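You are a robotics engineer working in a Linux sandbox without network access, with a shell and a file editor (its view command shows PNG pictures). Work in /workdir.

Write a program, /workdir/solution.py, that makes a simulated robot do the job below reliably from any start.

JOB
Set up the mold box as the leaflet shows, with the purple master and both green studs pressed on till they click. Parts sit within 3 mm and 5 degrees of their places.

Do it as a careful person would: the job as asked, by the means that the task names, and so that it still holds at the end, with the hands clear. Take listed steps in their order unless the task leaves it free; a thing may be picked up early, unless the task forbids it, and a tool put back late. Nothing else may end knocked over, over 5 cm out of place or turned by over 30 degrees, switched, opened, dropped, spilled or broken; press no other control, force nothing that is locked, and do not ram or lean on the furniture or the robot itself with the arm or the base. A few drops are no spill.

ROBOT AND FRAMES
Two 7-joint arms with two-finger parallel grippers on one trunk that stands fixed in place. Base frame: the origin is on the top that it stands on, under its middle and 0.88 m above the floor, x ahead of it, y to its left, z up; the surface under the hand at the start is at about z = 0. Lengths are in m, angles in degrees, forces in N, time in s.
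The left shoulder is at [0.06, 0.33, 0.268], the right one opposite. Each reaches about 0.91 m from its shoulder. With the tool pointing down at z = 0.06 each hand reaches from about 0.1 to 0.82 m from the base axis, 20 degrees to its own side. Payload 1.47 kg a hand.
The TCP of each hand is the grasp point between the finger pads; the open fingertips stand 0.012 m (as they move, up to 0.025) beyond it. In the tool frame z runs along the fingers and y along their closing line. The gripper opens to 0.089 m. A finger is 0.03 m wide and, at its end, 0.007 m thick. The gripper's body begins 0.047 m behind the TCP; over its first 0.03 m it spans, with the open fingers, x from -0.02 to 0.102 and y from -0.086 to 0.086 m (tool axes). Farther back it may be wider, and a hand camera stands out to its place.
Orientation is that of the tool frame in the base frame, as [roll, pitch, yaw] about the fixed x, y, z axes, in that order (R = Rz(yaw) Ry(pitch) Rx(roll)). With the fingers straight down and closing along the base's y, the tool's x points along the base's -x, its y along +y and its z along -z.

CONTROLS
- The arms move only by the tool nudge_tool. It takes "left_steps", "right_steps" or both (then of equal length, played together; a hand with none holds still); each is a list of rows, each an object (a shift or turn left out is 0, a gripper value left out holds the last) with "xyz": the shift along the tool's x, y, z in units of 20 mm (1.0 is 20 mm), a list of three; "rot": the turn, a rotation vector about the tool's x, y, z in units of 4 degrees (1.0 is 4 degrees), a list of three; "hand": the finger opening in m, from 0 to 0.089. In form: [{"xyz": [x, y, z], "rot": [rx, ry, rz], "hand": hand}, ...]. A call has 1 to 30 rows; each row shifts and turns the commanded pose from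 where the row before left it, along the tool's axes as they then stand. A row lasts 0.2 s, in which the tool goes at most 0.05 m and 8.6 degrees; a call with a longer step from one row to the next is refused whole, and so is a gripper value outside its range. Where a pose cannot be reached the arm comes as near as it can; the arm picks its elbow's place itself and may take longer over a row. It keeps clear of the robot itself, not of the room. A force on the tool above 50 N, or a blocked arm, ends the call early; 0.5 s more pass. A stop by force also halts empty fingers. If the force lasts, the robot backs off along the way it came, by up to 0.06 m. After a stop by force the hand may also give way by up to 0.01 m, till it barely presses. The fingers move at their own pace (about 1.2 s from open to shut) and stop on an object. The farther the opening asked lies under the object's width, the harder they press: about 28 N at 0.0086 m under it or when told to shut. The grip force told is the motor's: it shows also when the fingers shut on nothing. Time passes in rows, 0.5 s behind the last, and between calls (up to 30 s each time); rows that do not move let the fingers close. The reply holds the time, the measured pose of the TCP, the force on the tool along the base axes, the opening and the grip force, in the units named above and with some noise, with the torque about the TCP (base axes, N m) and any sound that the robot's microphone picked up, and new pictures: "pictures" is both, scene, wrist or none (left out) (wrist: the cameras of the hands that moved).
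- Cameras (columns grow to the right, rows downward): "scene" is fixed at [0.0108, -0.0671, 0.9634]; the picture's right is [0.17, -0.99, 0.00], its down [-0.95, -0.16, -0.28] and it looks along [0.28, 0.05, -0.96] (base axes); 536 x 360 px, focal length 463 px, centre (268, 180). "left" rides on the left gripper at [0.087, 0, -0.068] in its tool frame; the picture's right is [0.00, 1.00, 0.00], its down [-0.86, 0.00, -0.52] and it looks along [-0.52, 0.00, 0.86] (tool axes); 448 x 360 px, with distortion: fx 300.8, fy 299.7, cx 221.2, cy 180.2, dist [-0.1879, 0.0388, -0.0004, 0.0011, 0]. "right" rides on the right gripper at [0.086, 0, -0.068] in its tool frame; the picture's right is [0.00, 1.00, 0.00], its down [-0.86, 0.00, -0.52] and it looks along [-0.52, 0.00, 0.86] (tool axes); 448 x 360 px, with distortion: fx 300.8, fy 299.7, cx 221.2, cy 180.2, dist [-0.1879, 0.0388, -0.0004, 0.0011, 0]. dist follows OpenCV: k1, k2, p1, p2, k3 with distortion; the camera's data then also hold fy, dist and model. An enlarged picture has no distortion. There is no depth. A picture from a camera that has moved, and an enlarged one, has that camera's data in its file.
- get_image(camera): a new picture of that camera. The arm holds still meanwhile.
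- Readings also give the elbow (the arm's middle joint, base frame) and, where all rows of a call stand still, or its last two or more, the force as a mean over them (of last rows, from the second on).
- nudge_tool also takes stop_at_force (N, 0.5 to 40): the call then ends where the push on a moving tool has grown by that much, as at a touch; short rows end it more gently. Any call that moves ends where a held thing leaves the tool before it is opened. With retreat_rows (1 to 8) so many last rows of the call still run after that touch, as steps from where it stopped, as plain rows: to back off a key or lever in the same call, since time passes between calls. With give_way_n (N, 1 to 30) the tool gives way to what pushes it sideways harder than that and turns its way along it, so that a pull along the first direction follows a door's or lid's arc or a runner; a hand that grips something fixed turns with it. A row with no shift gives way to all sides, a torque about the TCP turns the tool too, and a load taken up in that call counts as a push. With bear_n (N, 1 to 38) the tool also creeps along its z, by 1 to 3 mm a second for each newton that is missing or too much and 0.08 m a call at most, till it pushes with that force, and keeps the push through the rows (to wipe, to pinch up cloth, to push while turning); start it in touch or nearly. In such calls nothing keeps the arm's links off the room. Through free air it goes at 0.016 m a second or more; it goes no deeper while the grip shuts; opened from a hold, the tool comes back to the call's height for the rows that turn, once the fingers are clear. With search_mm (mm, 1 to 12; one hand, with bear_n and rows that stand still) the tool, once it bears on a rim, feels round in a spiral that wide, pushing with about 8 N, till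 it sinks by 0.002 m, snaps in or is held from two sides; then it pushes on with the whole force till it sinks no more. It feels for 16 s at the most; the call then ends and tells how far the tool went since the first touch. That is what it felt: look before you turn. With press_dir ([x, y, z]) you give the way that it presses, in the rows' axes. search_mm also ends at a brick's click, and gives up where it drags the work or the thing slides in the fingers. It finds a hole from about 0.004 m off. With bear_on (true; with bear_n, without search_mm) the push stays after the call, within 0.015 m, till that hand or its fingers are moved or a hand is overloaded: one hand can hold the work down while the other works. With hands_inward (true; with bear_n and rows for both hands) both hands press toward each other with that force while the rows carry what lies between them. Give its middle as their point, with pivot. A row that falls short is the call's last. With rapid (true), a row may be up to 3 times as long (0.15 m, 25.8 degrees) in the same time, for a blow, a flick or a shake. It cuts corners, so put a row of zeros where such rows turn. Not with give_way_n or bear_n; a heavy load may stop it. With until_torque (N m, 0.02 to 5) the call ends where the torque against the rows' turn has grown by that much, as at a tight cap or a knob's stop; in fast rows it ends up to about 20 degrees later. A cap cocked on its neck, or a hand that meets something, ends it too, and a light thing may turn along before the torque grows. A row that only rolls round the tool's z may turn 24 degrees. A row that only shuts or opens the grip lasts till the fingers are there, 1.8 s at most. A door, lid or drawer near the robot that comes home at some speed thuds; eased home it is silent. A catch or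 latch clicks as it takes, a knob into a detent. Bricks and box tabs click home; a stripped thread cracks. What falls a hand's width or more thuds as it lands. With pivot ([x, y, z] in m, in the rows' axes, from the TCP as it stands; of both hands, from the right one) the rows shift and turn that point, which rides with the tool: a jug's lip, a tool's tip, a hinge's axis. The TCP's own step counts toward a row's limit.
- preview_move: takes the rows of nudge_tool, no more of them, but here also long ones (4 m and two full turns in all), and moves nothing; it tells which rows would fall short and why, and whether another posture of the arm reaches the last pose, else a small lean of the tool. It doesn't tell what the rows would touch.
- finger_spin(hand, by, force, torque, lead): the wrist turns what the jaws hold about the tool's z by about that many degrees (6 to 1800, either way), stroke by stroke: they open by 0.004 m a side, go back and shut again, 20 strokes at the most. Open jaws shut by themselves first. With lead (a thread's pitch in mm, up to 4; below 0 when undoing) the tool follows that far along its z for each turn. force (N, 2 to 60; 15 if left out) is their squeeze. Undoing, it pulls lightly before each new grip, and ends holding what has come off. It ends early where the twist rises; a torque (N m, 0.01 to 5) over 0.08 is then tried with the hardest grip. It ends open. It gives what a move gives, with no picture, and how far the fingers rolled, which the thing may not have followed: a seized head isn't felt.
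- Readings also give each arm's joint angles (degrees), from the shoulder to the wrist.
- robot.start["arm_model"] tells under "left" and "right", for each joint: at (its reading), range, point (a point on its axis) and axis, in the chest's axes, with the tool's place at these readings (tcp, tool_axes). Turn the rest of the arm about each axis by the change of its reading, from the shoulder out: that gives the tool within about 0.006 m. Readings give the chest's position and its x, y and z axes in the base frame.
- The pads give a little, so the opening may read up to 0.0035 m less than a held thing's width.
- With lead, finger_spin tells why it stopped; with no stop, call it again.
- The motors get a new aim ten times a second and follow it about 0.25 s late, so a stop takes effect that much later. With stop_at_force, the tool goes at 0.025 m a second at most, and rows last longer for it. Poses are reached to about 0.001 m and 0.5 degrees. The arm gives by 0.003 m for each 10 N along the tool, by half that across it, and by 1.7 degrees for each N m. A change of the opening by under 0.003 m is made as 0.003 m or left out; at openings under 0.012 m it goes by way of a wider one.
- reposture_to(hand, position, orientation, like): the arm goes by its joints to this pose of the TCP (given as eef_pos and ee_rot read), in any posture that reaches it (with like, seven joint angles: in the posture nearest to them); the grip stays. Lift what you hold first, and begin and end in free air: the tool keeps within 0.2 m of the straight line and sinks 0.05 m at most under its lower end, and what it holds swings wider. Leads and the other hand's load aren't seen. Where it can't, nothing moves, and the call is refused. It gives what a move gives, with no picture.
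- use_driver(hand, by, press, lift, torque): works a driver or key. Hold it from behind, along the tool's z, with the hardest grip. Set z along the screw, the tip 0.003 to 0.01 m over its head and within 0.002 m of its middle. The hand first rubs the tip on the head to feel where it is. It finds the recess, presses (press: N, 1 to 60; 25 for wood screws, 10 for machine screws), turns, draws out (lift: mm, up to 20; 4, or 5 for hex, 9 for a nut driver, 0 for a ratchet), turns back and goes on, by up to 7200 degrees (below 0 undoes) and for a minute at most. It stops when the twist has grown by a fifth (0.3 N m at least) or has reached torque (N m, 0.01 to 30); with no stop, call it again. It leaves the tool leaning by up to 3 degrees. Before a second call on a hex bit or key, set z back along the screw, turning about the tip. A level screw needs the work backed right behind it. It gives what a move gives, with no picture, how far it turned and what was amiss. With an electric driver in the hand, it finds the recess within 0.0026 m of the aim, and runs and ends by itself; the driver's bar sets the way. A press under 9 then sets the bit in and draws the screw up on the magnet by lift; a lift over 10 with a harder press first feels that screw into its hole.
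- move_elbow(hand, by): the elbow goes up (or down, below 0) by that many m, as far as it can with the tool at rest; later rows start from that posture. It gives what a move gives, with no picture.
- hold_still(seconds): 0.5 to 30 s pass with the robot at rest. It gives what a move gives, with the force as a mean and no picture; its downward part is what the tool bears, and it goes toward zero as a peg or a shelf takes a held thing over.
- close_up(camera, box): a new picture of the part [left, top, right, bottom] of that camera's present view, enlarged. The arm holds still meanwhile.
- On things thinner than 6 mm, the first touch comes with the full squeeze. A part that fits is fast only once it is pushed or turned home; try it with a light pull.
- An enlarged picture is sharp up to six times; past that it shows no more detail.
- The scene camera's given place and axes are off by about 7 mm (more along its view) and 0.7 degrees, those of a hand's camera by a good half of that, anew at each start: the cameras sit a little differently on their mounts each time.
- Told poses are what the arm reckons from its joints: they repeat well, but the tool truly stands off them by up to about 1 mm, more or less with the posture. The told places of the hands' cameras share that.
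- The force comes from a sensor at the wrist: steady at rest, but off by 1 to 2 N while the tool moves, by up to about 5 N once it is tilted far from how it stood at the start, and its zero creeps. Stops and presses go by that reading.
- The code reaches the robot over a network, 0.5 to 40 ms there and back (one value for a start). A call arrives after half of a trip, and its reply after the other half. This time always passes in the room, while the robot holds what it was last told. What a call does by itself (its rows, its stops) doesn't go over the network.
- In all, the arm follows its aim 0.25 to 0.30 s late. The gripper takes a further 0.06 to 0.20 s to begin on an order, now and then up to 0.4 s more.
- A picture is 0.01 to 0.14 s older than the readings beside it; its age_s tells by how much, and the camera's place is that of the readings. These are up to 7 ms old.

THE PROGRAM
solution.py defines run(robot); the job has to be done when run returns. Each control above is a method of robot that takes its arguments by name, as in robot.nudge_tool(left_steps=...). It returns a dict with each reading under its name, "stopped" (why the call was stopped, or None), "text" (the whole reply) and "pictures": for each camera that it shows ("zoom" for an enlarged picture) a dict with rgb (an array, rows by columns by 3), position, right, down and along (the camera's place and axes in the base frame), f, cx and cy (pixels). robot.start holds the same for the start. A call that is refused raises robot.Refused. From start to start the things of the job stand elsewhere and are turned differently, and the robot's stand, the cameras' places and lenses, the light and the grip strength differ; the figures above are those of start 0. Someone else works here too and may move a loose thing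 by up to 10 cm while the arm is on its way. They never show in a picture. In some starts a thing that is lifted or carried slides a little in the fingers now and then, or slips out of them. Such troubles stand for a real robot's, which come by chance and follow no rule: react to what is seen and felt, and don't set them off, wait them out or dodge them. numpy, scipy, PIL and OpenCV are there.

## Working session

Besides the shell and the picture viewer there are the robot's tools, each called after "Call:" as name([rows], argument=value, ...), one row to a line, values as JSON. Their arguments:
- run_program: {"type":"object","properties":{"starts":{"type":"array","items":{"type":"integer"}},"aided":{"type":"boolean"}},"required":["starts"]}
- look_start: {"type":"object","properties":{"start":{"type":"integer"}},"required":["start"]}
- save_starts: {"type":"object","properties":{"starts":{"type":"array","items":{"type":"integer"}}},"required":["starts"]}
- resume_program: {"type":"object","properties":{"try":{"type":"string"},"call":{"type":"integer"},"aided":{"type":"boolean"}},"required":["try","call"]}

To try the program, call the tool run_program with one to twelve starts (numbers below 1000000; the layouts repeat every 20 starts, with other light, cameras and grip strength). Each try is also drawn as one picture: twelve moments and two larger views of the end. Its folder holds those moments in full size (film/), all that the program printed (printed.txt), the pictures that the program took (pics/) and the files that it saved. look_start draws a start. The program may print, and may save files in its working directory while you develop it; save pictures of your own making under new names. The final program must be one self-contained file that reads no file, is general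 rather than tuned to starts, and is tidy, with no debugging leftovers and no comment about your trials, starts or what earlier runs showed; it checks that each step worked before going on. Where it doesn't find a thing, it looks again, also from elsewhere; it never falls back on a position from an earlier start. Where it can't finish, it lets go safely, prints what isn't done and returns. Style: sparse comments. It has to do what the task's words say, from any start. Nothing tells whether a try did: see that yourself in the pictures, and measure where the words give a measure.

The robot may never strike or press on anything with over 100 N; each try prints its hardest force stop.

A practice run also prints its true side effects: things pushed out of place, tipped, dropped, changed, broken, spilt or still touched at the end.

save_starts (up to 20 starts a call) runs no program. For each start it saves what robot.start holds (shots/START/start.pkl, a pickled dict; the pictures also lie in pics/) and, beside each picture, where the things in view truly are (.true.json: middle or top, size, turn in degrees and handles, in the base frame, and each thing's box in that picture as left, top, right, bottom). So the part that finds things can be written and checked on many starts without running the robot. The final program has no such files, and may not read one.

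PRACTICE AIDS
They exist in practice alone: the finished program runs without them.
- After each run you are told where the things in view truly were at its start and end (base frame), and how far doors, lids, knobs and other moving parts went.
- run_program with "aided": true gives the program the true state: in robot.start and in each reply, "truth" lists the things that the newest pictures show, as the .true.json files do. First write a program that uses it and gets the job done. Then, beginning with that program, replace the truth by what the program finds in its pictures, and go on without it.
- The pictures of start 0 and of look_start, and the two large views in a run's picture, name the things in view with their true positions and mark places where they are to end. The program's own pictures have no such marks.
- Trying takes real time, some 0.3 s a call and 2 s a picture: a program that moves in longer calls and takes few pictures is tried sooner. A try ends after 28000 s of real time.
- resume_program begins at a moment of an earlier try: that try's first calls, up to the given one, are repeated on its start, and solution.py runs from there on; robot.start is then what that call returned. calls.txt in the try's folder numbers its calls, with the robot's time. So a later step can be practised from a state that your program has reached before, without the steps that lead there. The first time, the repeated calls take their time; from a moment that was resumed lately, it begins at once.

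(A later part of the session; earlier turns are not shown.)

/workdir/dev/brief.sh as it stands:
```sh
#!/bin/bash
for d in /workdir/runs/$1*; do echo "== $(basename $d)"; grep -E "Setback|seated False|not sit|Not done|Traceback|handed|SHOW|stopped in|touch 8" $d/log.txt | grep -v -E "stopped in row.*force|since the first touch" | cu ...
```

Call:
run_program(starts=[140,141,142,143,144,145,146,147,148,149])

```text
start 140: the program ran to its end; ended at 476 s after 324 calls; force stops 0; side effects: none; picture: runs/042_start140/film.png
truly, at the start (base frame, m): grooved base middle [0.288, 0.028, 0.022], turned -92.0 degrees; blue wall middle [0.261, 0.284, 0.036], turned -2.0 degrees; orange wall middle [0.281, -0.166, 0.036], turned -2.0 degrees; blue wall middle [0.259, 0.224, 0.036], turned -2.0 degrees; orange wall middle [0.279, -0.226, 0.036], turned -2.0 degrees; paperweight master middle [0.179, -0.002, 0.023], turned -149.0 degrees; locating stud middle [0.21, 0.152, 0.016], turned 177.0 degrees; locating stud middle [0.341, -0.079, 0.016], turned -3.0 degrees; ultraviolet lamp middle [0.418, -0.42, 0.048], turned -90.0 degrees; mold box leaflet middle [0.495, -0.06, 0.133], turned -90.0 degrees; paint shaker rubber cup middle [0.453, 0.23, 0.082], slid to -0.0 (shut 0.0, open 0.004); paint shaker plug middle [0.673, 0.15, 0.24], turned -90.0 degrees; ultraviolet lamp start button middle [0.368, -0.485, 0.1], slid to -0.0 (shut 0.0, open 0.003); ultraviolet lamp tray middle [0.375, -0.42, 0.019], slid to 0.0 (shut 0.0, open 0.13); resin stirrer head middle [0.396, 0.45, 0.299], slid to 0.0 (shut 0.0, open 0.11); paint shaker middle [0.453, 0.23, 0.035], turned -90.0 degrees
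truly, at the end (base frame, m): grooved base middle [0.288, 0.028, 0.022], turned -92.0 degrees; blue wall middle [0.328, 0.027, 0.048], turned -92.0 degrees; orange wall middle [0.286, -0.011, 0.048], turned -2.0 degrees; blue wall middle [0.248, 0.03, 0.048], turned 88.0 degrees; orange wall middle [0.29, 0.068, 0.048], turned -2.0 degrees; paperweight master middle [0.288, 0.028, 0.041], turned -149.0 degrees; locating stud middle [0.313, 0.002, 0.036], turned -68.0 degrees; locating stud middle [0.264, 0.055, 0.036], turned -94.0 degrees; ink bottle middle [0.568, -0.35, 0.578], turned -110.0 degrees; ink bottle middle [0.569, -0.304, 0.578], turned -58.0 degrees; ink bottle middle [0.565, -0.397, 0.578], turned -108.0 degrees; ink bottle middle [0.567, -0.252, 0.578], turned -100.0 degrees; ink bottle middle [0.567, -0.445, 0.578], turned -112.0 degrees; ink bottle middle [0.566, -0.493, 0.578], turned -91.0 degrees; resin stirrer head middle [0.396, 0.45, 0.299], slid to 0.0 (shut 0.0, open 0.11)
truly, parts that move: paint shaker rubber cup slides from 0 (shut) to 4 (open) mm: -0 at the start, -0 to -0 on the way, -0 at the end; ultraviolet lamp start button slides from 0 (shut) to 3 (open) mm: -0 at the start, -0 to -0 on the way, -0 at the end; ultraviolet lamp tray slides from 0 (shut) to 130 (open) mm: 0 at the start, 0 to 0 on the way, 0 at the end; resin stirrer head slides from 0 (shut) to 110 (open) mm: 0 at the start, 0 to 0 on the way, 0 at the end; resin stirrer paddle turns from 0 (shut) to 360 (open) degrees: 0 at the start, 0 to 0 on the way, 0 at the end; resin stirrer power switch turns from 0 (shut) to 40 (open) degrees: -0 at the start, -0 to -0 on the way, -0 at the end
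The mold box is set up.
END calls 324 views 63 cpu 21

start 141: the program ran to its end; ended at 550 s after 372 calls; force stops 0; side effects: none; picture: runs/042_start141/film.png
truly, at the start (base frame, m): grooved base middle [0.275, 0.113, 0.022], turned -92.0 degrees; blue wall middle [0.247, 0.369, 0.036], turned -2.0 degrees; orange wall middle [0.268, -0.082, 0.036], turned -2.0 degrees; blue wall middle [0.246, 0.309, 0.036], turned -2.0 degrees; orange wall middle [0.267, -0.142, 0.036], turned -2.0 degrees; paperweight master middle [0.192, -0.037, 0.023], turned -143.0 degrees; locating stud middle [0.176, 0.275, 0.016], turned 134.0 degrees; locating stud middle [0.244, -0.014, 0.016], turned 36.0 degrees; resin stirrer head middle [0.397, 0.55, 0.299], slid to 0.0 (shut 0.0, open 0.11); paint shaker rubber cup middle [0.453, 0.33, 0.082], slid to -0.0 (shut 0.0, open 0.004); mold box leaflet middle [0.491, 0.039, 0.133], turned -91.0 degrees; paint shaker plug middle [0.673, 0.25, 0.24], turned -90.0 degrees; resin stirrer paddle middle [0.348, 0.55, 0.184], turned to 0.0 degrees (shut 0.0, open 360.0); paint shaker middle [0.453, 0.33, 0.035], turned -90.0 degrees; resin stirrer plug middle [0.673, 0.45, 0.24], turned -90.0 degrees; ultraviolet lamp middle [0.418, -0.32, 0.048], turned -90.0 degrees
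truly, at the end (base frame, m): grooved base middle [0.276, 0.114, 0.022], turned -92.0 degrees; blue wall middle [0.315, 0.112, 0.048], turned -92.0 degrees; orange wall middle [0.274, 0.074, 0.048], turned -2.0 degrees; blue wall middle [0.236, 0.115, 0.048], turned 89.0 degrees; orange wall middle [0.276, 0.154, 0.048], turned -2.0 degrees; paperweight master middle [0.276, 0.114, 0.041], turned -130.0 degrees; locating stud middle [0.3, 0.087, 0.036], turned -77.0 degrees; locating stud middle [0.251, 0.14, 0.036], turned -70.0 degrees; ink bottle middle [0.565, -0.297, 0.578], turned -108.0 degrees; ink bottle middle [0.567, -0.345, 0.578], turned -112.0 degrees; ink bottle middle [0.566, -0.393, 0.578], turned -91.0 degrees; ink bottle middle [0.568, -0.25, 0.578], turned -110.0 degrees; ink bottle middle [0.569, -0.204, 0.578], turned -58.0 degrees; ink bottle middle [0.567, -0.152, 0.578], turned -100.0 degrees
truly, parts that move: resin stirrer head slides from 0 (shut) to 110 (open) mm: 0 at the start, 0 to 0 on the way, 0 at the end; paint shaker rubber cup slides from 0 (shut) to 4 (open) mm: -0 at the start, -0 to -0 on the way, -0 at the end; resin stirrer paddle turns from 0 (shut) to 360 (open) degrees: 0 at the start, 0 to 0 on the way, 0 at the end; resin stirrer power switch turns from 0 (shut) to 40 (open) degrees: -0 at the start, -0 to -0 on the way, -0 at the end; ultraviolet lamp start button slides from 0 (shut) to 3 (open) mm: -0 at the start, -0 to -0 on the way, -0 at the end; ultraviolet lamp tray slides from 0 (shut) to 130 (open) mm: 0 at the start, 0 to 0 on the way, 0 at the end; resin bench first stack first drawer slides from 0 (shut) to 380 (open) mm: 0 at the start, 0 to 0 on the way, 0 at the end; resin bench first stack second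 drawer slides from 0 (shut) to 380 (open) mm: 0 at the start, 0 to 0 on the way, 0 at the end
The mold box is set up.
END calls 372 views 65 cpu 27

start 142: the program ran to its end; ended at 485 s after 341 calls; force stops 0; side effects: none; picture: runs/042_start142/film.png
truly, at the start (base frame, m): grooved base middle [0.198, -0.1, 0.022], turned -94.0 degrees; blue wall middle [0.265, 0.248, 0.036], turned 0.0 degrees; orange wall middle [0.299, -0.202, 0.036], turned 0.0 degrees; blue wall middle [0.265, 0.188, 0.036], turned 0.0 degrees; orange wall middle [0.299, -0.262, 0.036], turned 0.0 degrees; paperweight master middle [0.209, 0.135, 0.023], turned 123.0 degrees; locating stud middle [0.214, 0.051, 0.016], turned 64.0 degrees; locating stud middle [0.304, -0.134, 0.016], turned 66.0 degrees; mold box leaflet middle [0.508, -0.079, 0.133], turned -90.0 degrees; ultraviolet lamp start button middle [0.368, -0.485, 0.1], slid to -0.0 (shut 0.0, open 0.003); ultraviolet lamp middle [0.418, -0.42, 0.048], turned -90.0 degrees; ultraviolet lamp plug middle [0.673, -0.52, 0.24], turned -90.0 degrees; ultraviolet lamp tray middle [0.375, -0.42, 0.019], slid to 0.0 (shut 0.0, open 0.13); paint shaker rubber cup middle [0.453, 0.23, 0.082], slid to -0.0 (shut 0.0, open 0.004); mold making board middle [0.285, -0.007, 0.01], turned -90.0 degrees; paint shaker cord middle [0.627, 0.167, 0.062]
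truly, at the end (base frame, m): grooved base middle [0.235, -0.1, 0.022], turned -94.0 degrees; blue wall middle [0.275, -0.102, 0.048], turned -94.0 degrees; orange wall middle [0.232, -0.139, 0.048], turned -4.0 degrees; blue wall middle [0.195, -0.096, 0.048], turned -94.0 degrees; orange wall middle [0.238, -0.06, 0.048], turned -4.0 degrees; paperweight master middle [0.235, -0.1, 0.041], turned 79.0 degrees; locating stud middle [0.258, -0.127, 0.036], turned 50.0 degrees; locating stud middle [0.211, -0.073, 0.036], turned 10.0 degrees; ink bottle middle [0.568, -0.35, 0.578], turned -110.0 degrees; ink bottle middle [0.569, -0.303, 0.578], turned -58.0 degrees; ink bottle middle [0.565, -0.397, 0.578], turned -108.0 degrees; ink bottle middle [0.567, -0.252, 0.578], turned -100.0 degrees; ink bottle middle [0.567, -0.445, 0.578], turned -112.0 degrees; ink bottle middle [0.567, -0.493, 0.578], turned -91.0 degrees; resin stirrer head middle [0.396, 0.45, 0.299], slid to 0.0 (shut 0.0, open 0.11)
truly, parts that move: ultraviolet lamp start button slides from 0 (shut) to 3 (open) mm: -0 at the start, -0 to -0 on the way, -0 at the end; ultraviolet lamp tray slides from 0 (shut) to 130 (open) mm: 0 at the start, 0 to 0 on the way, 0 at the end; paint shaker rubber cup slides from 0 (shut) to 4 (open) mm: -0 at the start, -0 to -0 on the way, -0 at the end; resin stirrer head slides from 0 (shut) to 110 (open) mm: 0 at the start, 0 to 0 on the way, 0 at the end; resin stirrer paddle turns from 0 (shut) to 360 (open) degrees: 0 at the start, 0 to 0 on the way, 0 at the end; resin stirrer power switch turns from 0 (shut) to 40 (open) degrees: -0 at the start, -0 to -0 on the way, -0 at the end; resin bench first stack first drawer slides from 0 (shut) to 380 (open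) mm: 0 at the start, 0 to 0 on the way, 0 at the end
The mold box is set up.
END calls 341 views 65 cpu 22

start 143: the program ran to its end; ended at 556 s after 372 calls; force stops 0; side effects: none; picture: runs/042_start143/film.png
truly, at the start (base frame, m): grooved base middle [0.207, 0.052, 0.022], turned 113.0 degrees; blue wall middle [0.228, 0.3, 0.036], turned 2.0 degrees; orange wall middle [0.277, -0.149, 0.036], turned 2.0 degrees; blue wall middle [0.23, 0.24, 0.036], turned 2.0 degrees; orange wall middle [0.279, -0.209, 0.036], turned 2.0 degrees; paperweight master middle [0.308, 0.195, 0.023], turned -66.0 degrees; locating stud middle [0.257, 0.333, 0.016], turned 88.0 degrees; locating stud middle [0.227, 0.324, 0.016], turned -91.0 degrees; paint shaker rubber cup middle [0.453, 0.28, 0.082], slid to -0.0 (shut 0.0, open 0.004); mold box leaflet middle [0.489, -0.014, 0.133], turned -88.0 degrees; resin stirrer head middle [0.396, 0.5, 0.299], slid to 0.0 (shut 0.0, open 0.11); paint shaker plug middle [0.673, 0.2, 0.24], turned -90.0 degrees; paint shaker middle [0.453, 0.28, 0.035], turned -90.0 degrees; resin stirrer paddle middle [0.348, 0.5, 0.184], turned to 0.0 degrees (shut 0.0, open 360.0); resin stirrer plug middle [0.673, 0.4, 0.24], turned -90.0 degrees; paint shaker cord middle [0.627, 0.217, 0.062]
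truly, at the end (base frame, m): grooved base middle [0.207, 0.052, 0.022], turned 113.0 degrees; blue wall middle [0.244, 0.068, 0.048], turned -67.0 degrees; orange wall middle [0.222, 0.016, 0.048], turned 23.0 degrees; blue wall middle [0.17, 0.037, 0.048], turned -67.0 degrees; orange wall middle [0.192, 0.089, 0.048], turned -157.0 degrees; paperweight master middle [0.207, 0.052, 0.041], turned -112.0 degrees; locating stud middle [0.241, 0.039, 0.036], turned -59.0 degrees; locating stud middle [0.174, 0.066, 0.036], turned 77.0 degrees; ink bottle middle [0.565, -0.347, 0.578], turned -108.0 degrees; ink bottle middle [0.568, -0.3, 0.578], turned -110.0 degrees; ink bottle middle [0.567, -0.395, 0.578], turned -112.0 degrees; ink bottle middle [0.569, -0.254, 0.578], turned -58.0 degrees; ink bottle middle [0.566, -0.443, 0.578], turned -91.0 degrees; ink bottle middle [0.567, -0.202, 0.578], turned -100.0 degrees; resin stirrer head middle [0.396, 0.5, 0.299], slid to 0.0 (shut 0.0, open 0.11)
truly, parts that move: paint shaker rubber cup slides from 0 (shut) to 4 (open) mm: -0 at the start, -0 to -0 on the way, -0 at the end; resin stirrer head slides from 0 (shut) to 110 (open) mm: 0 at the start, 0 to 0 on the way, 0 at the end; resin stirrer paddle turns from 0 (shut) to 360 (open) degrees: 0 at the start, 0 to 0 on the way, 0 at the end; resin stirrer power switch turns from 0 (shut) to 40 (open) degrees: -0 at the start, -0 to -0 on the way, -0 at the end; ultraviolet lamp tray slides from 0 (shut) to 130 (open) mm: 0 at the start, 0 to 0 on the way, 0 at the end; ultraviolet lamp start button slides from 0 (shut) to 3 (open) mm: -0 at the start, -0 to -0 on the way, -0 at the end; resin bench first stack first drawer slides from 0 (shut) to 380 (open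) mm: 0 at the start, 0 to 0 on the way, 0 at the end
The mold box is set up.
END calls 372 views 68 cpu 36

start 144: the program ran to its end; ended at 3950 s after 2505 calls; force stops 0; side effects: none; picture: runs/042_start144/film.png
truly, at the start (base frame, m): grooved base middle [0.145, -0.1, 0.022], turned -9.0 degrees; blue wall middle [0.215, 0.245, 0.036], turned 0.0 degrees; orange wall middle [0.249, -0.205, 0.036], turned 0.0 degrees; blue wall middle [0.215, 0.185, 0.036], turned 0.0 degrees; orange wall middle [0.249, -0.265, 0.036], turned 0.0 degrees; paperweight master middle [0.126, 0.047, 0.02], turned 34.0 degrees; locating stud middle [0.26, -0.173, 0.016], turned 124.0 degrees; locating stud middle [0.329, -0.148, 0.016], turned 125.0 degrees; mold box leaflet middle [0.486, -0.079, 0.133], turned -90.0 degrees; ultraviolet lamp start button middle [0.318, -0.485, 0.1], slid to -0.0 (shut 0.0, open 0.003); ultraviolet lamp plug middle [0.622, -0.52, 0.24], turned -90.0 degrees; ultraviolet lamp middle [0.368, -0.42, 0.048], turned -90.0 degrees; mold making board middle [0.235, -0.01, 0.01], turned -90.0 degrees; ultraviolet lamp tray middle [0.325, -0.42, 0.019], slid to 0.0 (shut 0.0, open 0.13); paint shaker rubber cup middle [0.403, 0.23, 0.082], slid to -0.0 (shut 0.0, open 0.004); ultraviolet lamp cord middle [0.575, -0.497, 0.061]
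truly, at the end (base frame, m): grooved base middle [0.195, -0.11, 0.022], turned -14.0 degrees; blue wall middle [0.206, -0.072, 0.048], turned 166.0 degrees; orange wall middle [0.246, 0.017, 0.018], turned 179.0 degrees; blue wall middle [0.185, -0.148, 0.048], turned -14.0 degrees; orange wall middle [0.254, 0.032, 0.012], turned 180.0 degrees; paperweight master middle [0.195, -0.11, 0.041], turned 34.0 degrees; locating stud middle [0.164, -0.129, 0.036], turned 74.0 degrees; locating stud middle [0.226, -0.091, 0.036], turned -79.0 degrees; ink bottle middle [0.518, -0.35, 0.578], turned -110.0 degrees; ink bottle middle [0.519, -0.304, 0.578], turned -58.0 degrees; ink bottle middle [0.515, -0.397, 0.578], turned -108.0 degrees; ink bottle middle [0.517, -0.252, 0.578], turned -100.0 degrees; ink bottle middle [0.517, -0.445, 0.578], turned -112.0 degrees; ink bottle middle [0.516, -0.493, 0.578], turned -91.0 degrees; resin stirrer head middle [0.346, 0.45, 0.299], slid to 0.0 (shut 0.0, open 0.11)
truly, parts that move: ultraviolet lamp start button slides from 0 (shut) to 3 (open) mm: -0 at the start, -0 to -0 on the way, -0 at the end; ultraviolet lamp tray slides from 0 (shut) to 130 (open) mm: 0 at the start, 0 to 0 on the way, 0 at the end; paint shaker rubber cup slides from 0 (shut) to 4 (open) mm: -0 at the start, -0 to -0 on the way, -0 at the end; resin stirrer power switch turns from 0 (shut) to 40 (open) degrees: -0 at the start, -0 to -0 on the way, -0 at the end; resin stirrer paddle turns from 0 (shut) to 360 (open) degrees: 0 at the start, 0 to 0 on the way, 0 at the end; resin bench first stack first drawer slides from 0 (shut) to 380 (open) mm: 0 at the start, 0 to 0 on the way, 0 at the end; resin stirrer head slides from 0 (shut) to 110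 (open) mm: 0 at the start, 0 to 0 on the way, 0 at the end
Not done, as too many setbacks. Not in place: orange wall, orange wall.
END calls 2505 views 607 cpu 240

start 145: the program ran to its end; ended at 543 s after 362 calls; force stops 0; side effects: none; picture: runs/042_start145/film.png
truly, at the start (base frame, m): grooved base middle [0.291, 0.111, 0.022], turned -90.0 degrees; blue wall middle [0.255, 0.366, 0.036], turned 0.0 degrees; orange wall middle [0.291, -0.084, 0.036], turned 0.0 degrees; blue wall middle [0.255, 0.306, 0.036], turned 0.0 degrees; orange wall middle [0.291, -0.144, 0.036], turned 0.0 degrees; paperweight master middle [0.217, -0.022, 0.023], turned 140.0 degrees; locating stud middle [0.334, -0.047, 0.016], turned 105.0 degrees; locating stud middle [0.268, 0.276, 0.016], turned -41.0 degrees; mold box leaflet middle [0.512, 0.037, 0.133], turned -89.0 degrees; ultraviolet lamp middle [0.418, -0.32, 0.048], turned -90.0 degrees; paint shaker rubber cup middle [0.453, 0.33, 0.082], slid to -0.0 (shut 0.0, open 0.004); paint shaker plug middle [0.673, 0.25, 0.24], turned -90.0 degrees; ultraviolet lamp start button middle [0.368, -0.385, 0.1], slid to -0.0 (shut 0.0, open 0.003); mold making board middle [0.276, 0.111, 0.01], turned -90.0 degrees; ultraviolet lamp tray middle [0.375, -0.32, 0.019], slid to 0.0 (shut 0.0, open 0.13); paint shaker middle [0.453, 0.33, 0.035], turned -90.0 degrees
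truly, at the end (base frame, m): grooved base middle [0.291, 0.11, 0.022], turned -90.0 degrees; blue wall middle [0.331, 0.111, 0.048], turned -90.0 degrees; orange wall middle [0.291, 0.07, 0.048], turned 0.0 degrees; blue wall middle [0.251, 0.111, 0.048], turned 90.0 degrees; orange wall middle [0.291, 0.15, 0.048], turned 0.0 degrees; paperweight master middle [0.291, 0.11, 0.041], turned 172.0 degrees; locating stud middle [0.265, 0.136, 0.036], turned -69.0 degrees; locating stud middle [0.317, 0.085, 0.036], turned -87.0 degrees; ink bottle middle [0.567, -0.345, 0.578], turned -112.0 degrees; ink bottle middle [0.565, -0.297, 0.578], turned -108.0 degrees; ink bottle middle [0.566, -0.393, 0.578], turned -91.0 degrees; ink bottle middle [0.568, -0.25, 0.578], turned -110.0 degrees; ink bottle middle [0.569, -0.204, 0.578], turned -58.0 degrees; ink bottle middle [0.567, -0.152, 0.578], turned -100.0 degrees
truly, parts that move: paint shaker rubber cup slides from 0 (shut) to 4 (open) mm: -0 at the start, -0 to -0 on the way, -0 at the end; ultraviolet lamp start button slides from 0 (shut) to 3 (open) mm: -0 at the start, -0 to -0 on the way, -0 at the end; ultraviolet lamp tray slides from 0 (shut) to 130 (open) mm: 0 at the start, 0 to 0 on the way, 0 at the end; resin stirrer power switch turns from 0 (shut) to 40 (open) degrees: -0 at the start, -0 to -0 on the way, -0 at the end; resin stirrer paddle turns from 0 (shut) to 360 (open) degrees: 0 at the start, 0 to 0 on the way, 0 at the end
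The mold box is set up.
END calls 362 views 63 cpu 26

start 146: the program ran to its end; ended at 473 s after 329 calls; force stops 0; side effects: none; picture: runs/042_start146/film.png
truly, at the start (base frame, m): grooved base middle [0.28, 0.032, 0.022], turned 2.0 degrees; blue wall middle [0.253, 0.257, 0.036], turned -1.0 degrees; orange wall middle [0.283, -0.193, 0.036], turned -1.0 degrees; blue wall middle [0.253, 0.197, 0.036], turned -1.0 degrees; orange wall middle [0.282, -0.253, 0.036], turned -1.0 degrees; paperweight master middle [0.323, -0.118, 0.023], turned 147.0 degrees; locating stud middle [0.358, 0.178, 0.016], turned 147.0 degrees; locating stud middle [0.291, 0.17, 0.016], turned -81.0 degrees; ultraviolet lamp middle [0.418, -0.42, 0.048], turned -90.0 degrees; ultraviolet lamp start button middle [0.368, -0.485, 0.1], slid to -0.0 (shut 0.0, open 0.003); paint shaker rubber cup middle [0.453, 0.23, 0.082], slid to -0.0 (shut 0.0, open 0.004); mold box leaflet middle [0.509, -0.081, 0.133], turned -91.0 degrees; paint shaker plug middle [0.673, 0.15, 0.24], turned -90.0 degrees; ultraviolet lamp tray middle [0.375, -0.42, 0.019], slid to 0.0 (shut 0.0, open 0.13); paint shaker middle [0.453, 0.23, 0.035], turned -90.0 degrees; mold making board middle [0.271, 0.002, 0.01], turned -91.0 degrees
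truly, at the end (base frame, m): grooved base middle [0.28, 0.032, 0.022], turned 2.0 degrees; blue wall middle [0.282, -0.008, 0.048], turned 2.0 degrees; orange wall middle [0.241, 0.031, 0.048], turned -89.0 degrees; blue wall middle [0.279, 0.072, 0.048], turned 2.0 degrees; orange wall middle [0.321, 0.033, 0.048], turned -88.0 degrees; paperweight master middle [0.28, 0.032, 0.041], turned 177.0 degrees; locating stud middle [0.256, 0.006, 0.036], turned -126.0 degrees; locating stud middle [0.305, 0.059, 0.036], turned 150.0 degrees; ink bottle middle [0.568, -0.35, 0.578], turned -110.0 degrees; ink bottle middle [0.569, -0.304, 0.578], turned -58.0 degrees; ink bottle middle [0.565, -0.397, 0.578], turned -108.0 degrees; ink bottle middle [0.567, -0.252, 0.578], turned -100.0 degrees; ink bottle middle [0.567, -0.445, 0.578], turned -112.0 degrees; ink bottle middle [0.566, -0.493, 0.578], turned -91.0 degrees
truly, parts that move: ultraviolet lamp start button slides from 0 (shut) to 3 (open) mm: -0 at the start, -0 to -0 on the way, -0 at the end; paint shaker rubber cup slides from 0 (shut) to 4 (open) mm: -0 at the start, -0 to -0 on the way, -0 at the end; ultraviolet lamp tray slides from 0 (shut) to 130 (open) mm: 0 at the start, 0 to 0 on the way, 0 at the end; resin stirrer power switch turns from 0 (shut) to 40 (open) degrees: -0 at the start, -0 to -0 on the way, -0 at the end; resin stirrer paddle turns from 0 (shut) to 360 (open) degrees: 0 at the start, 0 to 0 on the way, 0 at the end
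The mold box is set up.
END calls 329 views 63 cpu 24

start 147: the program ran to its end; ended at 492 s after 347 calls; force stops 0; side effects: none; picture: runs/042_start147/film.png
truly, at the start (base frame, m): grooved base middle [0.3, -0.01, 0.022], turned -90.0 degrees; blue wall middle [0.265, 0.245, 0.036], turned 0.0 degrees; orange wall middle [0.299, -0.205, 0.036], turned 0.0 degrees; blue wall middle [0.265, 0.185, 0.036], turned 0.0 degrees; orange wall middle [0.299, -0.265, 0.036], turned 0.0 degrees; paperweight master middle [0.224, -0.155, 0.023], turned -79.0 degrees; locating stud middle [0.163, 0.195, 0.007], turned -111.0 degrees; locating stud middle [0.334, -0.103, 0.016], turned -49.0 degrees; ultraviolet lamp plug middle [0.672, -0.52, 0.24], turned -90.0 degrees; ultraviolet lamp start button middle [0.368, -0.485, 0.1], slid to -0.0 (shut 0.0, open 0.003); ultraviolet lamp middle [0.418, -0.42, 0.048], turned -90.0 degrees; paint shaker rubber cup middle [0.453, 0.23, 0.082], slid to -0.0 (shut 0.0, open 0.004); mold box leaflet middle [0.517, -0.073, 0.133], turned -88.0 degrees; ultraviolet lamp cord middle [0.625, -0.497, 0.061]; ultraviolet lamp tray middle [0.375, -0.42, 0.019], slid to 0.0 (shut 0.0, open 0.13); mold making board middle [0.285, -0.01, 0.01], turned -90.0 degrees
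truly, at the end (base frame, m): grooved base middle [0.3, -0.01, 0.022], turned -90.0 degrees; blue wall middle [0.34, -0.01, 0.048], turned -90.0 degrees; orange wall middle [0.3, -0.05, 0.048], turned 0.0 degrees; blue wall middle [0.26, -0.01, 0.048], turned -90.0 degrees; orange wall middle [0.301, 0.03, 0.048], turned 0.0 degrees; paperweight master middle [0.3, -0.01, 0.041], turned -49.0 degrees; locating stud middle [0.326, -0.036, 0.036], turned -138.0 degrees; locating stud middle [0.275, 0.015, 0.036], turned 130.0 degrees; ink bottle middle [0.568, -0.35, 0.578], turned -110.0 degrees; ink bottle middle [0.569, -0.304, 0.578], turned -58.0 degrees; ink bottle middle [0.565, -0.397, 0.578], turned -108.0 degrees; ink bottle middle [0.567, -0.252, 0.578], turned -100.0 degrees; ink bottle middle [0.567, -0.445, 0.578], turned -112.0 degrees; ink bottle middle [0.566, -0.493, 0.578], turned -91.0 degrees; resin stirrer head middle [0.396, 0.45, 0.299], slid to 0.0 (shut 0.0, open 0.11)
truly, parts that move: ultraviolet lamp start button slides from 0 (shut) to 3 (open) mm: -0 at the start, -0 to -0 on the way, -0 at the end; paint shaker rubber cup slides from 0 (shut) to 4 (open) mm: -0 at the start, -0 to -0 on the way, -0 at the end; ultraviolet lamp tray slides from 0 (shut) to 130 (open) mm: 0 at the start, 0 to 0 on the way, 0 at the end; resin stirrer head slides from 0 (shut) to 110 (open) mm: 0 at the start, 0 to 0 on the way, 0 at the end; resin stirrer paddle turns from 0 (shut) to 360 (open) degrees: 0 at the start, 0 to 0 on the way, 0 at the end; resin stirrer power switch turns from 0 (shut) to 40 (open) degrees: -0 at the start, -0 to -0 on the way, -0 at the end; resin bench first stack first drawer slides from 0 (shut) to 380 (open) mm: 0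 at the start, 0 to 0 on the way, 0 at the end; resin bench first stack second drawer slides from 0 (shut) to 380 (open) mm: 0 at the start, 0 to 0 on the way, 0 at the end
The mold box is set up.
END calls 347 views 67 cpu 25

start 148: the program ran to its end; ended at 629 s after 421 calls; force stops 0; side effects: none; picture: runs/042_start148/film.png
truly, at the start (base frame, m): grooved base middle [0.296, 0.041, 0.022], turned -90.0 degrees; blue wall middle [0.26, 0.296, 0.036], turned 0.0 degrees; orange wall middle [0.297, -0.154, 0.036], turned 0.0 degrees; blue wall middle [0.26, 0.236, 0.036], turned 0.0 degrees; orange wall middle [0.297, -0.214, 0.036], turned 0.0 degrees; paperweight master middle [0.172, 0.171, 0.02], turned 29.0 degrees; locating stud middle [0.154, 0.099, 0.007], turned -122.0 degrees; locating stud middle [0.352, -0.06, 0.016], turned -61.0 degrees; mold box leaflet middle [0.507, -0.023, 0.133], turned -90.0 degrees; ultraviolet lamp start button middle [0.368, -0.435, 0.1], slid to -0.0 (shut 0.0, open 0.003); ultraviolet lamp middle [0.418, -0.37, 0.048], turned -90.0 degrees; paint shaker rubber cup middle [0.453, 0.28, 0.082], slid to -0.0 (shut 0.0, open 0.004); mold making board middle [0.281, 0.041, 0.01], turned -90.0 degrees; ultraviolet lamp tray middle [0.375, -0.37, 0.019], slid to 0.0 (shut 0.0, open 0.13); paint shaker middle [0.453, 0.28, 0.035], turned -90.0 degrees; paint shaker cord middle [0.627, 0.217, 0.062]
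truly, at the end (base frame, m): grooved base middle [0.294, 0.041, 0.022], turned -91.0 degrees; blue wall middle [0.334, 0.041, 0.048], turned -90.0 degrees; orange wall middle [0.294, 0.001, 0.048], turned 0.0 degrees; blue wall middle [0.254, 0.041, 0.048], turned 90.0 degrees; orange wall middle [0.295, 0.081, 0.048], turned 0.0 degrees; paperweight master middle [0.294, 0.041, 0.041], turned -52.0 degrees; locating stud middle [0.319, 0.015, 0.036], turned 25.0 degrees; locating stud middle [0.269, 0.066, 0.036], turned -67.0 degrees; ink bottle middle [0.565, -0.347, 0.578], turned -108.0 degrees; ink bottle middle [0.568, -0.3, 0.578], turned -110.0 degrees; ink bottle middle [0.567, -0.395, 0.578], turned -112.0 degrees; ink bottle middle [0.569, -0.254, 0.578], turned -58.0 degrees; ink bottle middle [0.566, -0.443, 0.578], turned -91.0 degrees; ink bottle middle [0.567, -0.202, 0.578], turned -100.0 degrees
truly, parts that move: ultraviolet lamp start button slides from 0 (shut) to 3 (open) mm: -0 at the start, -0 to -0 on the way, -0 at the end; paint shaker rubber cup slides from 0 (shut) to 4 (open) mm: -0 at the start, -0 to -0 on the way, -0 at the end; ultraviolet lamp tray slides from 0 (shut) to 130 (open) mm: 0 at the start, 0 to 0 on the way, 0 at the end; resin stirrer power switch turns from 0 (shut) to 40 (open) degrees: -0 at the start, -0 to -0 on the way, -0 at the end; resin bench first stack first drawer slides from 0 (shut) to 380 (open) mm: 0 at the start, 0 to 0 on the way, 0 at the end; resin stirrer paddle turns from 0 (shut) to 360 (open) degrees: 0 at the start, 0 to 0 on the way, 0 at the end
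The mold box is set up.
END calls 421 views 73 cpu 29

start 149: the program ran to its end; ended at 566 s after 379 calls; force stops 0; side effects: none; picture: runs/042_start149/film.png
truly, at the start (base frame, m): grooved base middle [0.207, 0.021, 0.022], turned 22.0 degrees; blue wall middle [0.255, 0.266, 0.036], turned -1.0 degrees; orange wall middle [0.285, -0.185, 0.036], turned -1.0 degrees; blue wall middle [0.255, 0.206, 0.036], turned -1.0 degrees; orange wall middle [0.284, -0.245, 0.036], turned -1.0 degrees; paperweight master middle [0.178, -0.225, 0.023], turned -106.0 degrees; locating stud middle [0.176, 0.235, 0.016], turned -52.0 degrees; locating stud middle [0.331, 0.03, 0.016], turned 110.0 degrees; ultraviolet lamp middle [0.418, -0.42, 0.048], turned -90.0 degrees; ultraviolet lamp start button middle [0.368, -0.485, 0.1], slid to -0.0 (shut 0.0, open 0.003); ultraviolet lamp tray middle [0.375, -0.42, 0.019], slid to 0.0 (shut 0.0, open 0.13); paint shaker plug middle [0.673, 0.15, 0.24], turned -90.0 degrees; paint shaker rubber cup middle [0.453, 0.23, 0.082], slid to -0.0 (shut 0.0, open 0.004); mold box leaflet middle [0.517, -0.06, 0.133], turned -92.0 degrees; ultraviolet lamp cord middle [0.625, -0.497, 0.061]; paint shaker middle [0.453, 0.23, 0.035], turned -90.0 degrees
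truly, at the end (base frame, m): grooved base middle [0.221, 0.022, 0.022], turned 21.0 degrees; blue wall middle [0.235, -0.015, 0.048], turned 21.0 degrees; orange wall middle [0.184, 0.008, 0.048], turned -69.0 degrees; blue wall middle [0.207, 0.059, 0.048], turned 21.0 degrees; orange wall middle [0.259, 0.036, 0.048], turned -69.0 degrees; paperweight master middle [0.221, 0.022, 0.041], turned -46.0 degrees; locating stud middle [0.206, -0.011, 0.036], turned -102.0 degrees; locating stud middle [0.236, 0.055, 0.036], turned -83.0 degrees; ink bottle middle [0.568, -0.35, 0.578], turned -110.0 degrees; ink bottle middle [0.569, -0.304, 0.578], turned -58.0 degrees; ink bottle middle [0.565, -0.397, 0.578], turned -108.0 degrees; ink bottle middle [0.567, -0.252, 0.578], turned -100.0 degrees; ink bottle middle [0.567, -0.445, 0.578], turned -112.0 degrees; ink bottle middle [0.566, -0.493, 0.578], turned -91.0 degrees
truly, parts that move: ultraviolet lamp start button slides from 0 (shut) to 3 (open) mm: -0 at the start, -0 to -0 on the way, -0 at the end; ultraviolet lamp tray slides from 0 (shut) to 130 (open) mm: 0 at the start, 0 to 0 on the way, 0 at the end; paint shaker rubber cup slides from 0 (shut) to 4 (open) mm: -0 at the start, -0 to -0 on the way, -0 at the end; resin stirrer paddle turns from 0 (shut) to 360 (open) degrees: 0 at the start, 0 to 0 on the way, 0 at the end; resin stirrer power switch turns from 0 (shut) to 40 (open) degrees: -0 at the start, -0 to -0 on the way, -0 at the end; resin bench first stack first drawer slides from 0 (shut) to 380 (open) mm: 0 at the start, 0 to 0 on the way, 0 at the end; resin bench first stack second drawer slides from 0 (shut) to 380 (open) mm: 0 at the start, 0 to 0 on the way, 0 at the end
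The mold box is set up.
END calls 379 views 72 cpu 31
```

```bash
cd /workdir/dev; ./brief.sh 042 | cut -c1-150 | awk '/^==/{n=0} {if(n++<14)print}'; grep -l leant ../runs/042*/log.txt; grep -n -E "STEP|Setback|picked|let go|handed|seated|not sit" ../runs/042_start144/log.txt | cut -c1-170 | head -120
```

```text
== 042_start140
   refused 0 picks 10 wall-touches 4
== 042_start141
   refused 0 picks 10 wall-touches 4
== 042_start142
   refused 0 picks 10 wall-touches 4
== 042_start143
   refused 0 picks 11 wall-touches 4
== 042_start144
Setback: the stud is not where it was
Setback: the stud slipped out of the fingers
      #410 nudge_tool ['stopped in row 8 (right hand): the held thing left the tool; the commanded pose is now the measured one']
Setback: the orange wall slipped out of the fingers
Setback: that was no orange wall
Setback: that was no orange wall
Setback: that was no orange wall
Setback: that was no orange wall
Setback: that was no orange wall
Setback: that was no orange wall
Setback: that was no orange wall
Setback: that was no orange wall
Setback: that was no orange wall
== 042_start145
   refused 0 picks 10 wall-touches 4
== 042_start146
   refused 0 picks 10 wall-touches 4
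== 042_start147
      #211 nudge_tool ['stopped in row 7 (right hand): the held thing left the tool; the commanded pose is now the measured one']
Setback: the blue wall slipped out of the fingers
   refused 0 picks 10 wall-touches 6
== 042_start148
      #337 touch 8 at [-3.1 -0.2  0. ]
Setback: the orange wall did not go into its groove
   refused 0 picks 12 wall-touches 16
== 042_start149
Setback: the fingers missed the stud
   refused 0 picks 11 wall-touches 4
1:STEP #0 draw_back ['master'] t=0 cpu=0
2:STEP #1 find_board ['master'] t=1 cpu=0
3:STEP #19 calibrate ['master'] t=32 cpu=2
5:STEP #40 calibrate ['master'] t=64 cpu=4
7:STEP #58 find_parts ['master'] t=89 cpu=5
9:STEP #65 advance ['master'] t=99 cpu=6
12:  picked #81 right head -132 w 0.0135 in_hand [ 0.0092 -0.      0.023 ] q [ -0. -33.  41. 158.  23.  58. 152.]
14:  let go #87 [ 0.2873 -0.0784  0.0397] part [ 0.2782 -0.0784  0.0167] head 180 q [  33.   -2.   15.  156.    1.   25. -132.]
21:  picked #117 left head 152 w 0.0387 in_hand [0.0008 0.     0.0162] q [  49.  -24.   25.  155.   18.   54. -148.]
23:  let go #121 [0.2392 0.0407 0.0466] part [0.2384 0.0408 0.0304] head 180 q [  33.   -3.   25.  155.    2.   27. -124.]
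28:  picked #136 left head -135 w 0.0375 in_hand [ 0.     -0.      0.0218] q [ 35. -17.  22. 150.   9.  46. -85.]
32:  let go #142 [ 0.1882 -0.0998  0.0641] part [ 0.1882 -0.0997  0.0423] head -150 q [ 42.  14.  31. 132. -12.  36. -68.]
38:STEP #150 advance ['stud'] t=240 cpu=23
41:Setback: the stud is not where it was
44:  picked #178 right head -179 w 0.0135 in_hand [0.0057 0.     0.0213] q [  37.  -16.   11.  152.    4.   44. -136.]
46:  let go #182 [0.2839 0.0114 0.037 ] part [0.2782 0.0115 0.0157] head -180 q [  40.   10.   17.  142.   -6.   29. -119.]
49:  picked #199 right head 180 w 0.0135 in_hand [-0.0054 -0.      0.0209] q [  31.   -4.   27.  140.    3.   44. -124.]
51:  let go #205 [ 0.1961 -0.0854  0.0761] part [ 0.1868 -0.1017  0.0654] head -120 q [  23.   55.   44.  101.  -17.  114. -155.]
56:  picked #223 right head 30 w 0.0141 in_hand [ 0.0033 -0.      0.0184] q [ 69. -34.  -9. 166.  -6.  48.  36.]
62:  let go #231 [ 0.1545 -0.1216  0.0553] part [ 0.1572 -0.1196  0.0369] head 32 q [ 69. -30.  -6. 177.  -4.  32.  36.]
67:STEP #238 advance ['stud'] t=375 cpu=38
70:Setback: the stud slipped out of the fingers
74:  picked #279 right head 180 w 0.0201 in_hand [-0.0091  0.      0.0205] q [  26.  -12.    6.  149.    1.   43. -149.]
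76:  let go #284 [0.2688 0.0112 0.0365] part [0.2779 0.0113 0.016 ] head -180 q [  38.    9.   20.  144.   -7.   28. -117.]
79:  picked #300 right head 139 w 0.0141 in_hand [-0.0047  0.      0.0213] q [ 42.  -3.  16. 139.   1.  44. -82.]
81:  let go #306 [ 0.1965 -0.0858  0.0761] part [ 0.1868 -0.1026  0.066 ] head -120 q [  19.   58.   48.  101.  -19.  116. -151.]
86:  picked #325 right head 30 w 0.0135 in_hand [-0.0023  0.      0.0183] q [  9. -50.  55. 162.  45.  62.  -5.]
90:  let go #331 [ 0.2204 -0.0795  0.0555] part [ 0.2185 -0.0808  0.0372] head 32 q [ -4. -28.  70. 161.  44.  39.  -7.]
95:STEP #338 advance ['blue'] t=525 cpu=58
98:  picked #350 right head 0 w 0.006 in_hand [-0.0001 -0.      0.0281] q [ 45.  19.  31. 107. -12.  57.  81.]
103:  let go #362 [ 0.1793 -0.1385  0.076 ] part [ 0.1792 -0.1386  0.0479] head -12 q [ 30. -41.  38. 174.  34.  46.  48.]
104:STEP #363 advance ['blue'] t=557 cpu=58
106:  seated True drift 0.4 [4] blue [ 0.1804 -0.1384  0.0481] tilt 0 az -12 | no truth
109:  picked #380 right head 0 w 0.006 in_hand [ 0.0004 -0.      0.028 ] q [62. 29. 16. 91. -8. 62. 80.]
115:  let go #393 [ 0.196  -0.0593  0.0759] part [ 0.1962 -0.0595  0.0479] head -12 q [ 50. -16.  14. 161.   7.  34.  71.]
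116:STEP #394 advance ['orange'] t=594 cpu=59
118:  seated True drift -0.7 [3] blue [ 0.1962 -0.0603  0.0477] tilt 0 az -12 | no truth
120:  seated True drift 0.3 [3] blue [ 0.1799 -0.1386  0.0477] tilt 0 az -12 | no truth
124:Setback: the orange wall slipped out of the fingers
126:  seated True drift -0.5 [3] blue [ 0.1967 -0.06    0.0477] tilt 0 az -12 | no truth
128:  seated True drift 0.3 [3] blue [ 0.1803 -0.1383  0.0477] tilt 0 az -12 | no truth
130:Setback: that was no orange wall
131:Setback: that was no orange wall
134:  picked #574 right head -1 w 0.012 in_hand [-0.0228 -0.      0.0184] q [ 23. -24.  20. 156. -17.  70.  51.]
136:  let go #578 [0.2347 0.0214 0.076 ] part [0.2582 0.0151 0.0597] head -180 q [ 42.  14.  27. 127. -18.  60. -99.]
137:STEP #580 advance ['orange'] t=861 cpu=76
138:Setback: that was no orange wall
139:Setback: that was no orange wall
140:Setback: that was no orange wall
141:Setback: that was no orange wall
142:Setback: that was no orange wall
143:Setback: that was no orange wall
144:Setback: that was no orange wall
145:Setback: the orange wall is not where it was
146:Setback: that was no orange wall
148:Setback: out of reach
150:  seated False drift -0.2 [3] blue [ 0.2039 -0.0667  0.0472] tilt 0 az -11 | no truth
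152:  seated False drift 2.0 [3] blue [ 0.1902 -0.1456  0.0472] tilt 0 az -11 | no truth
154:  seated False drift 0.3 [3] blue [ 0.2041 -0.0665  0.0481] tilt 0 az -11 | no truth
156:  seated False drift 2.8 [3] blue [ 0.1909 -0.1455  0.0481] tilt 0 az -11 | no truth
157:One blue wall does not sit right.
158:One blue wall does not sit right.
159:STEP #1250 advance ['blue'] t=1946 cpu=135
160:Setback: that was no blue wall
163:  picked #1311 right head -13 w 0.006 in_hand [-0.0003  0.      0.0381] q [ 30. -53.  28. 168.  35.  54.  45.]
165:  let go #1316 [0.2176 0.1216 0.0752] part [0.2172 0.1217 0.0371] head -0 q [ 43.  17.  28. 126. -12.  40.  79.]
166:STEP #1318 advance ['blue'] t=2049 cpu=141
169:  picked #1333 right head -11 w 0.006 in_hand [0.0006 0.     0.0284] q [  7. -60.  22. 170.  38.  78.  19.]
171:  let go #1338 [0.2042 0.0807 0.0642] part [0.1976 0.0808 0.0366] head -0 q [ 34.  15.  32. 130.   8.  43.  60.]
172:STEP #1340 advance ['blue'] t=2087 cpu=143
175:  picked #1351 right head 0 w 0.006 in_hand [-0.     -0.      0.0279] q [ 31.  -2.  40. 131.   2.  51.  70.]
180:  let go #1362 [ 0.1862 -0.1478  0.0803] part [ 0.1861 -0.1479  0.0524] head -14 q [ 27. -44.  38. 175.  35.  48.  45.]
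181:STEP #1363 advance ['blue'] t=2116 cpu=143
183:  seated True drift -0.5 [4] blue [ 0.1865 -0.1474  0.0484] tilt 0 az -14 | no truth
186:  picked #1381 left head 0 w 0.006 in_hand [-0.0002  0.      0.0287] q [  1. -57.  48. 159.  41.  72.  18.]
188:Setback: the blue wall slipped out of the fingers
190:  seated True drift -0.7 [4] blue [ 0.1858 -0.1479  0.0479] tilt 0 az -14 | no truth
193:  picked #1447 left head -16 w 0.006 in_hand [-0.0002  0.      0.0287] q [  2. -53.  49. 157.  40.  70.   3.]
198:  let go #1458 [ 0.206  -0.0719  0.0802] part [ 0.2063 -0.0719  0.0515] head 166 q [  24.    9.   46.  137.  -11.   38. -116.]
199:STEP #1459 advance ['orange'] t=2262 cpu=149
201:  seated True drift -0.6 [3] blue [ 0.1859 -0.1482  0.0475] tilt 0 az -14 | no truth
203:  seated True drift 0.9 [3] blue [ 0.2063 -0.0709  0.0475] tilt 0 az -14 | no truth
205:Setback: the orange wall is not where it was
207:  seated True drift -0.5 [3] blue [ 0.1857 -0.1477  0.0475] tilt 0 az -14 | no truth
209:  seated True drift 1.3 [3] blue [ 0.2064 -0.0704  0.0475] tilt 0 az -14 | no truth
211:Setback: the orange wall is not where it was
212:Setback: that was no orange wall
213:Setback: that was no orange wall
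214:Setback: that was no orange wall
215:Setback: that was no orange wall
216:Setback: that was no orange wall
217:Setback: that was no orange wall
218:Setback: that was no orange wall
219:Setback: that was no orange wall
220:Setback: that was no orange wall
221:Setback: that was no orange wall
222:Setback: that was no orange wall
223:Setback: that was no orange wall
224:Setback: that was no orange wall
225:Setback: that was no orange wall
```

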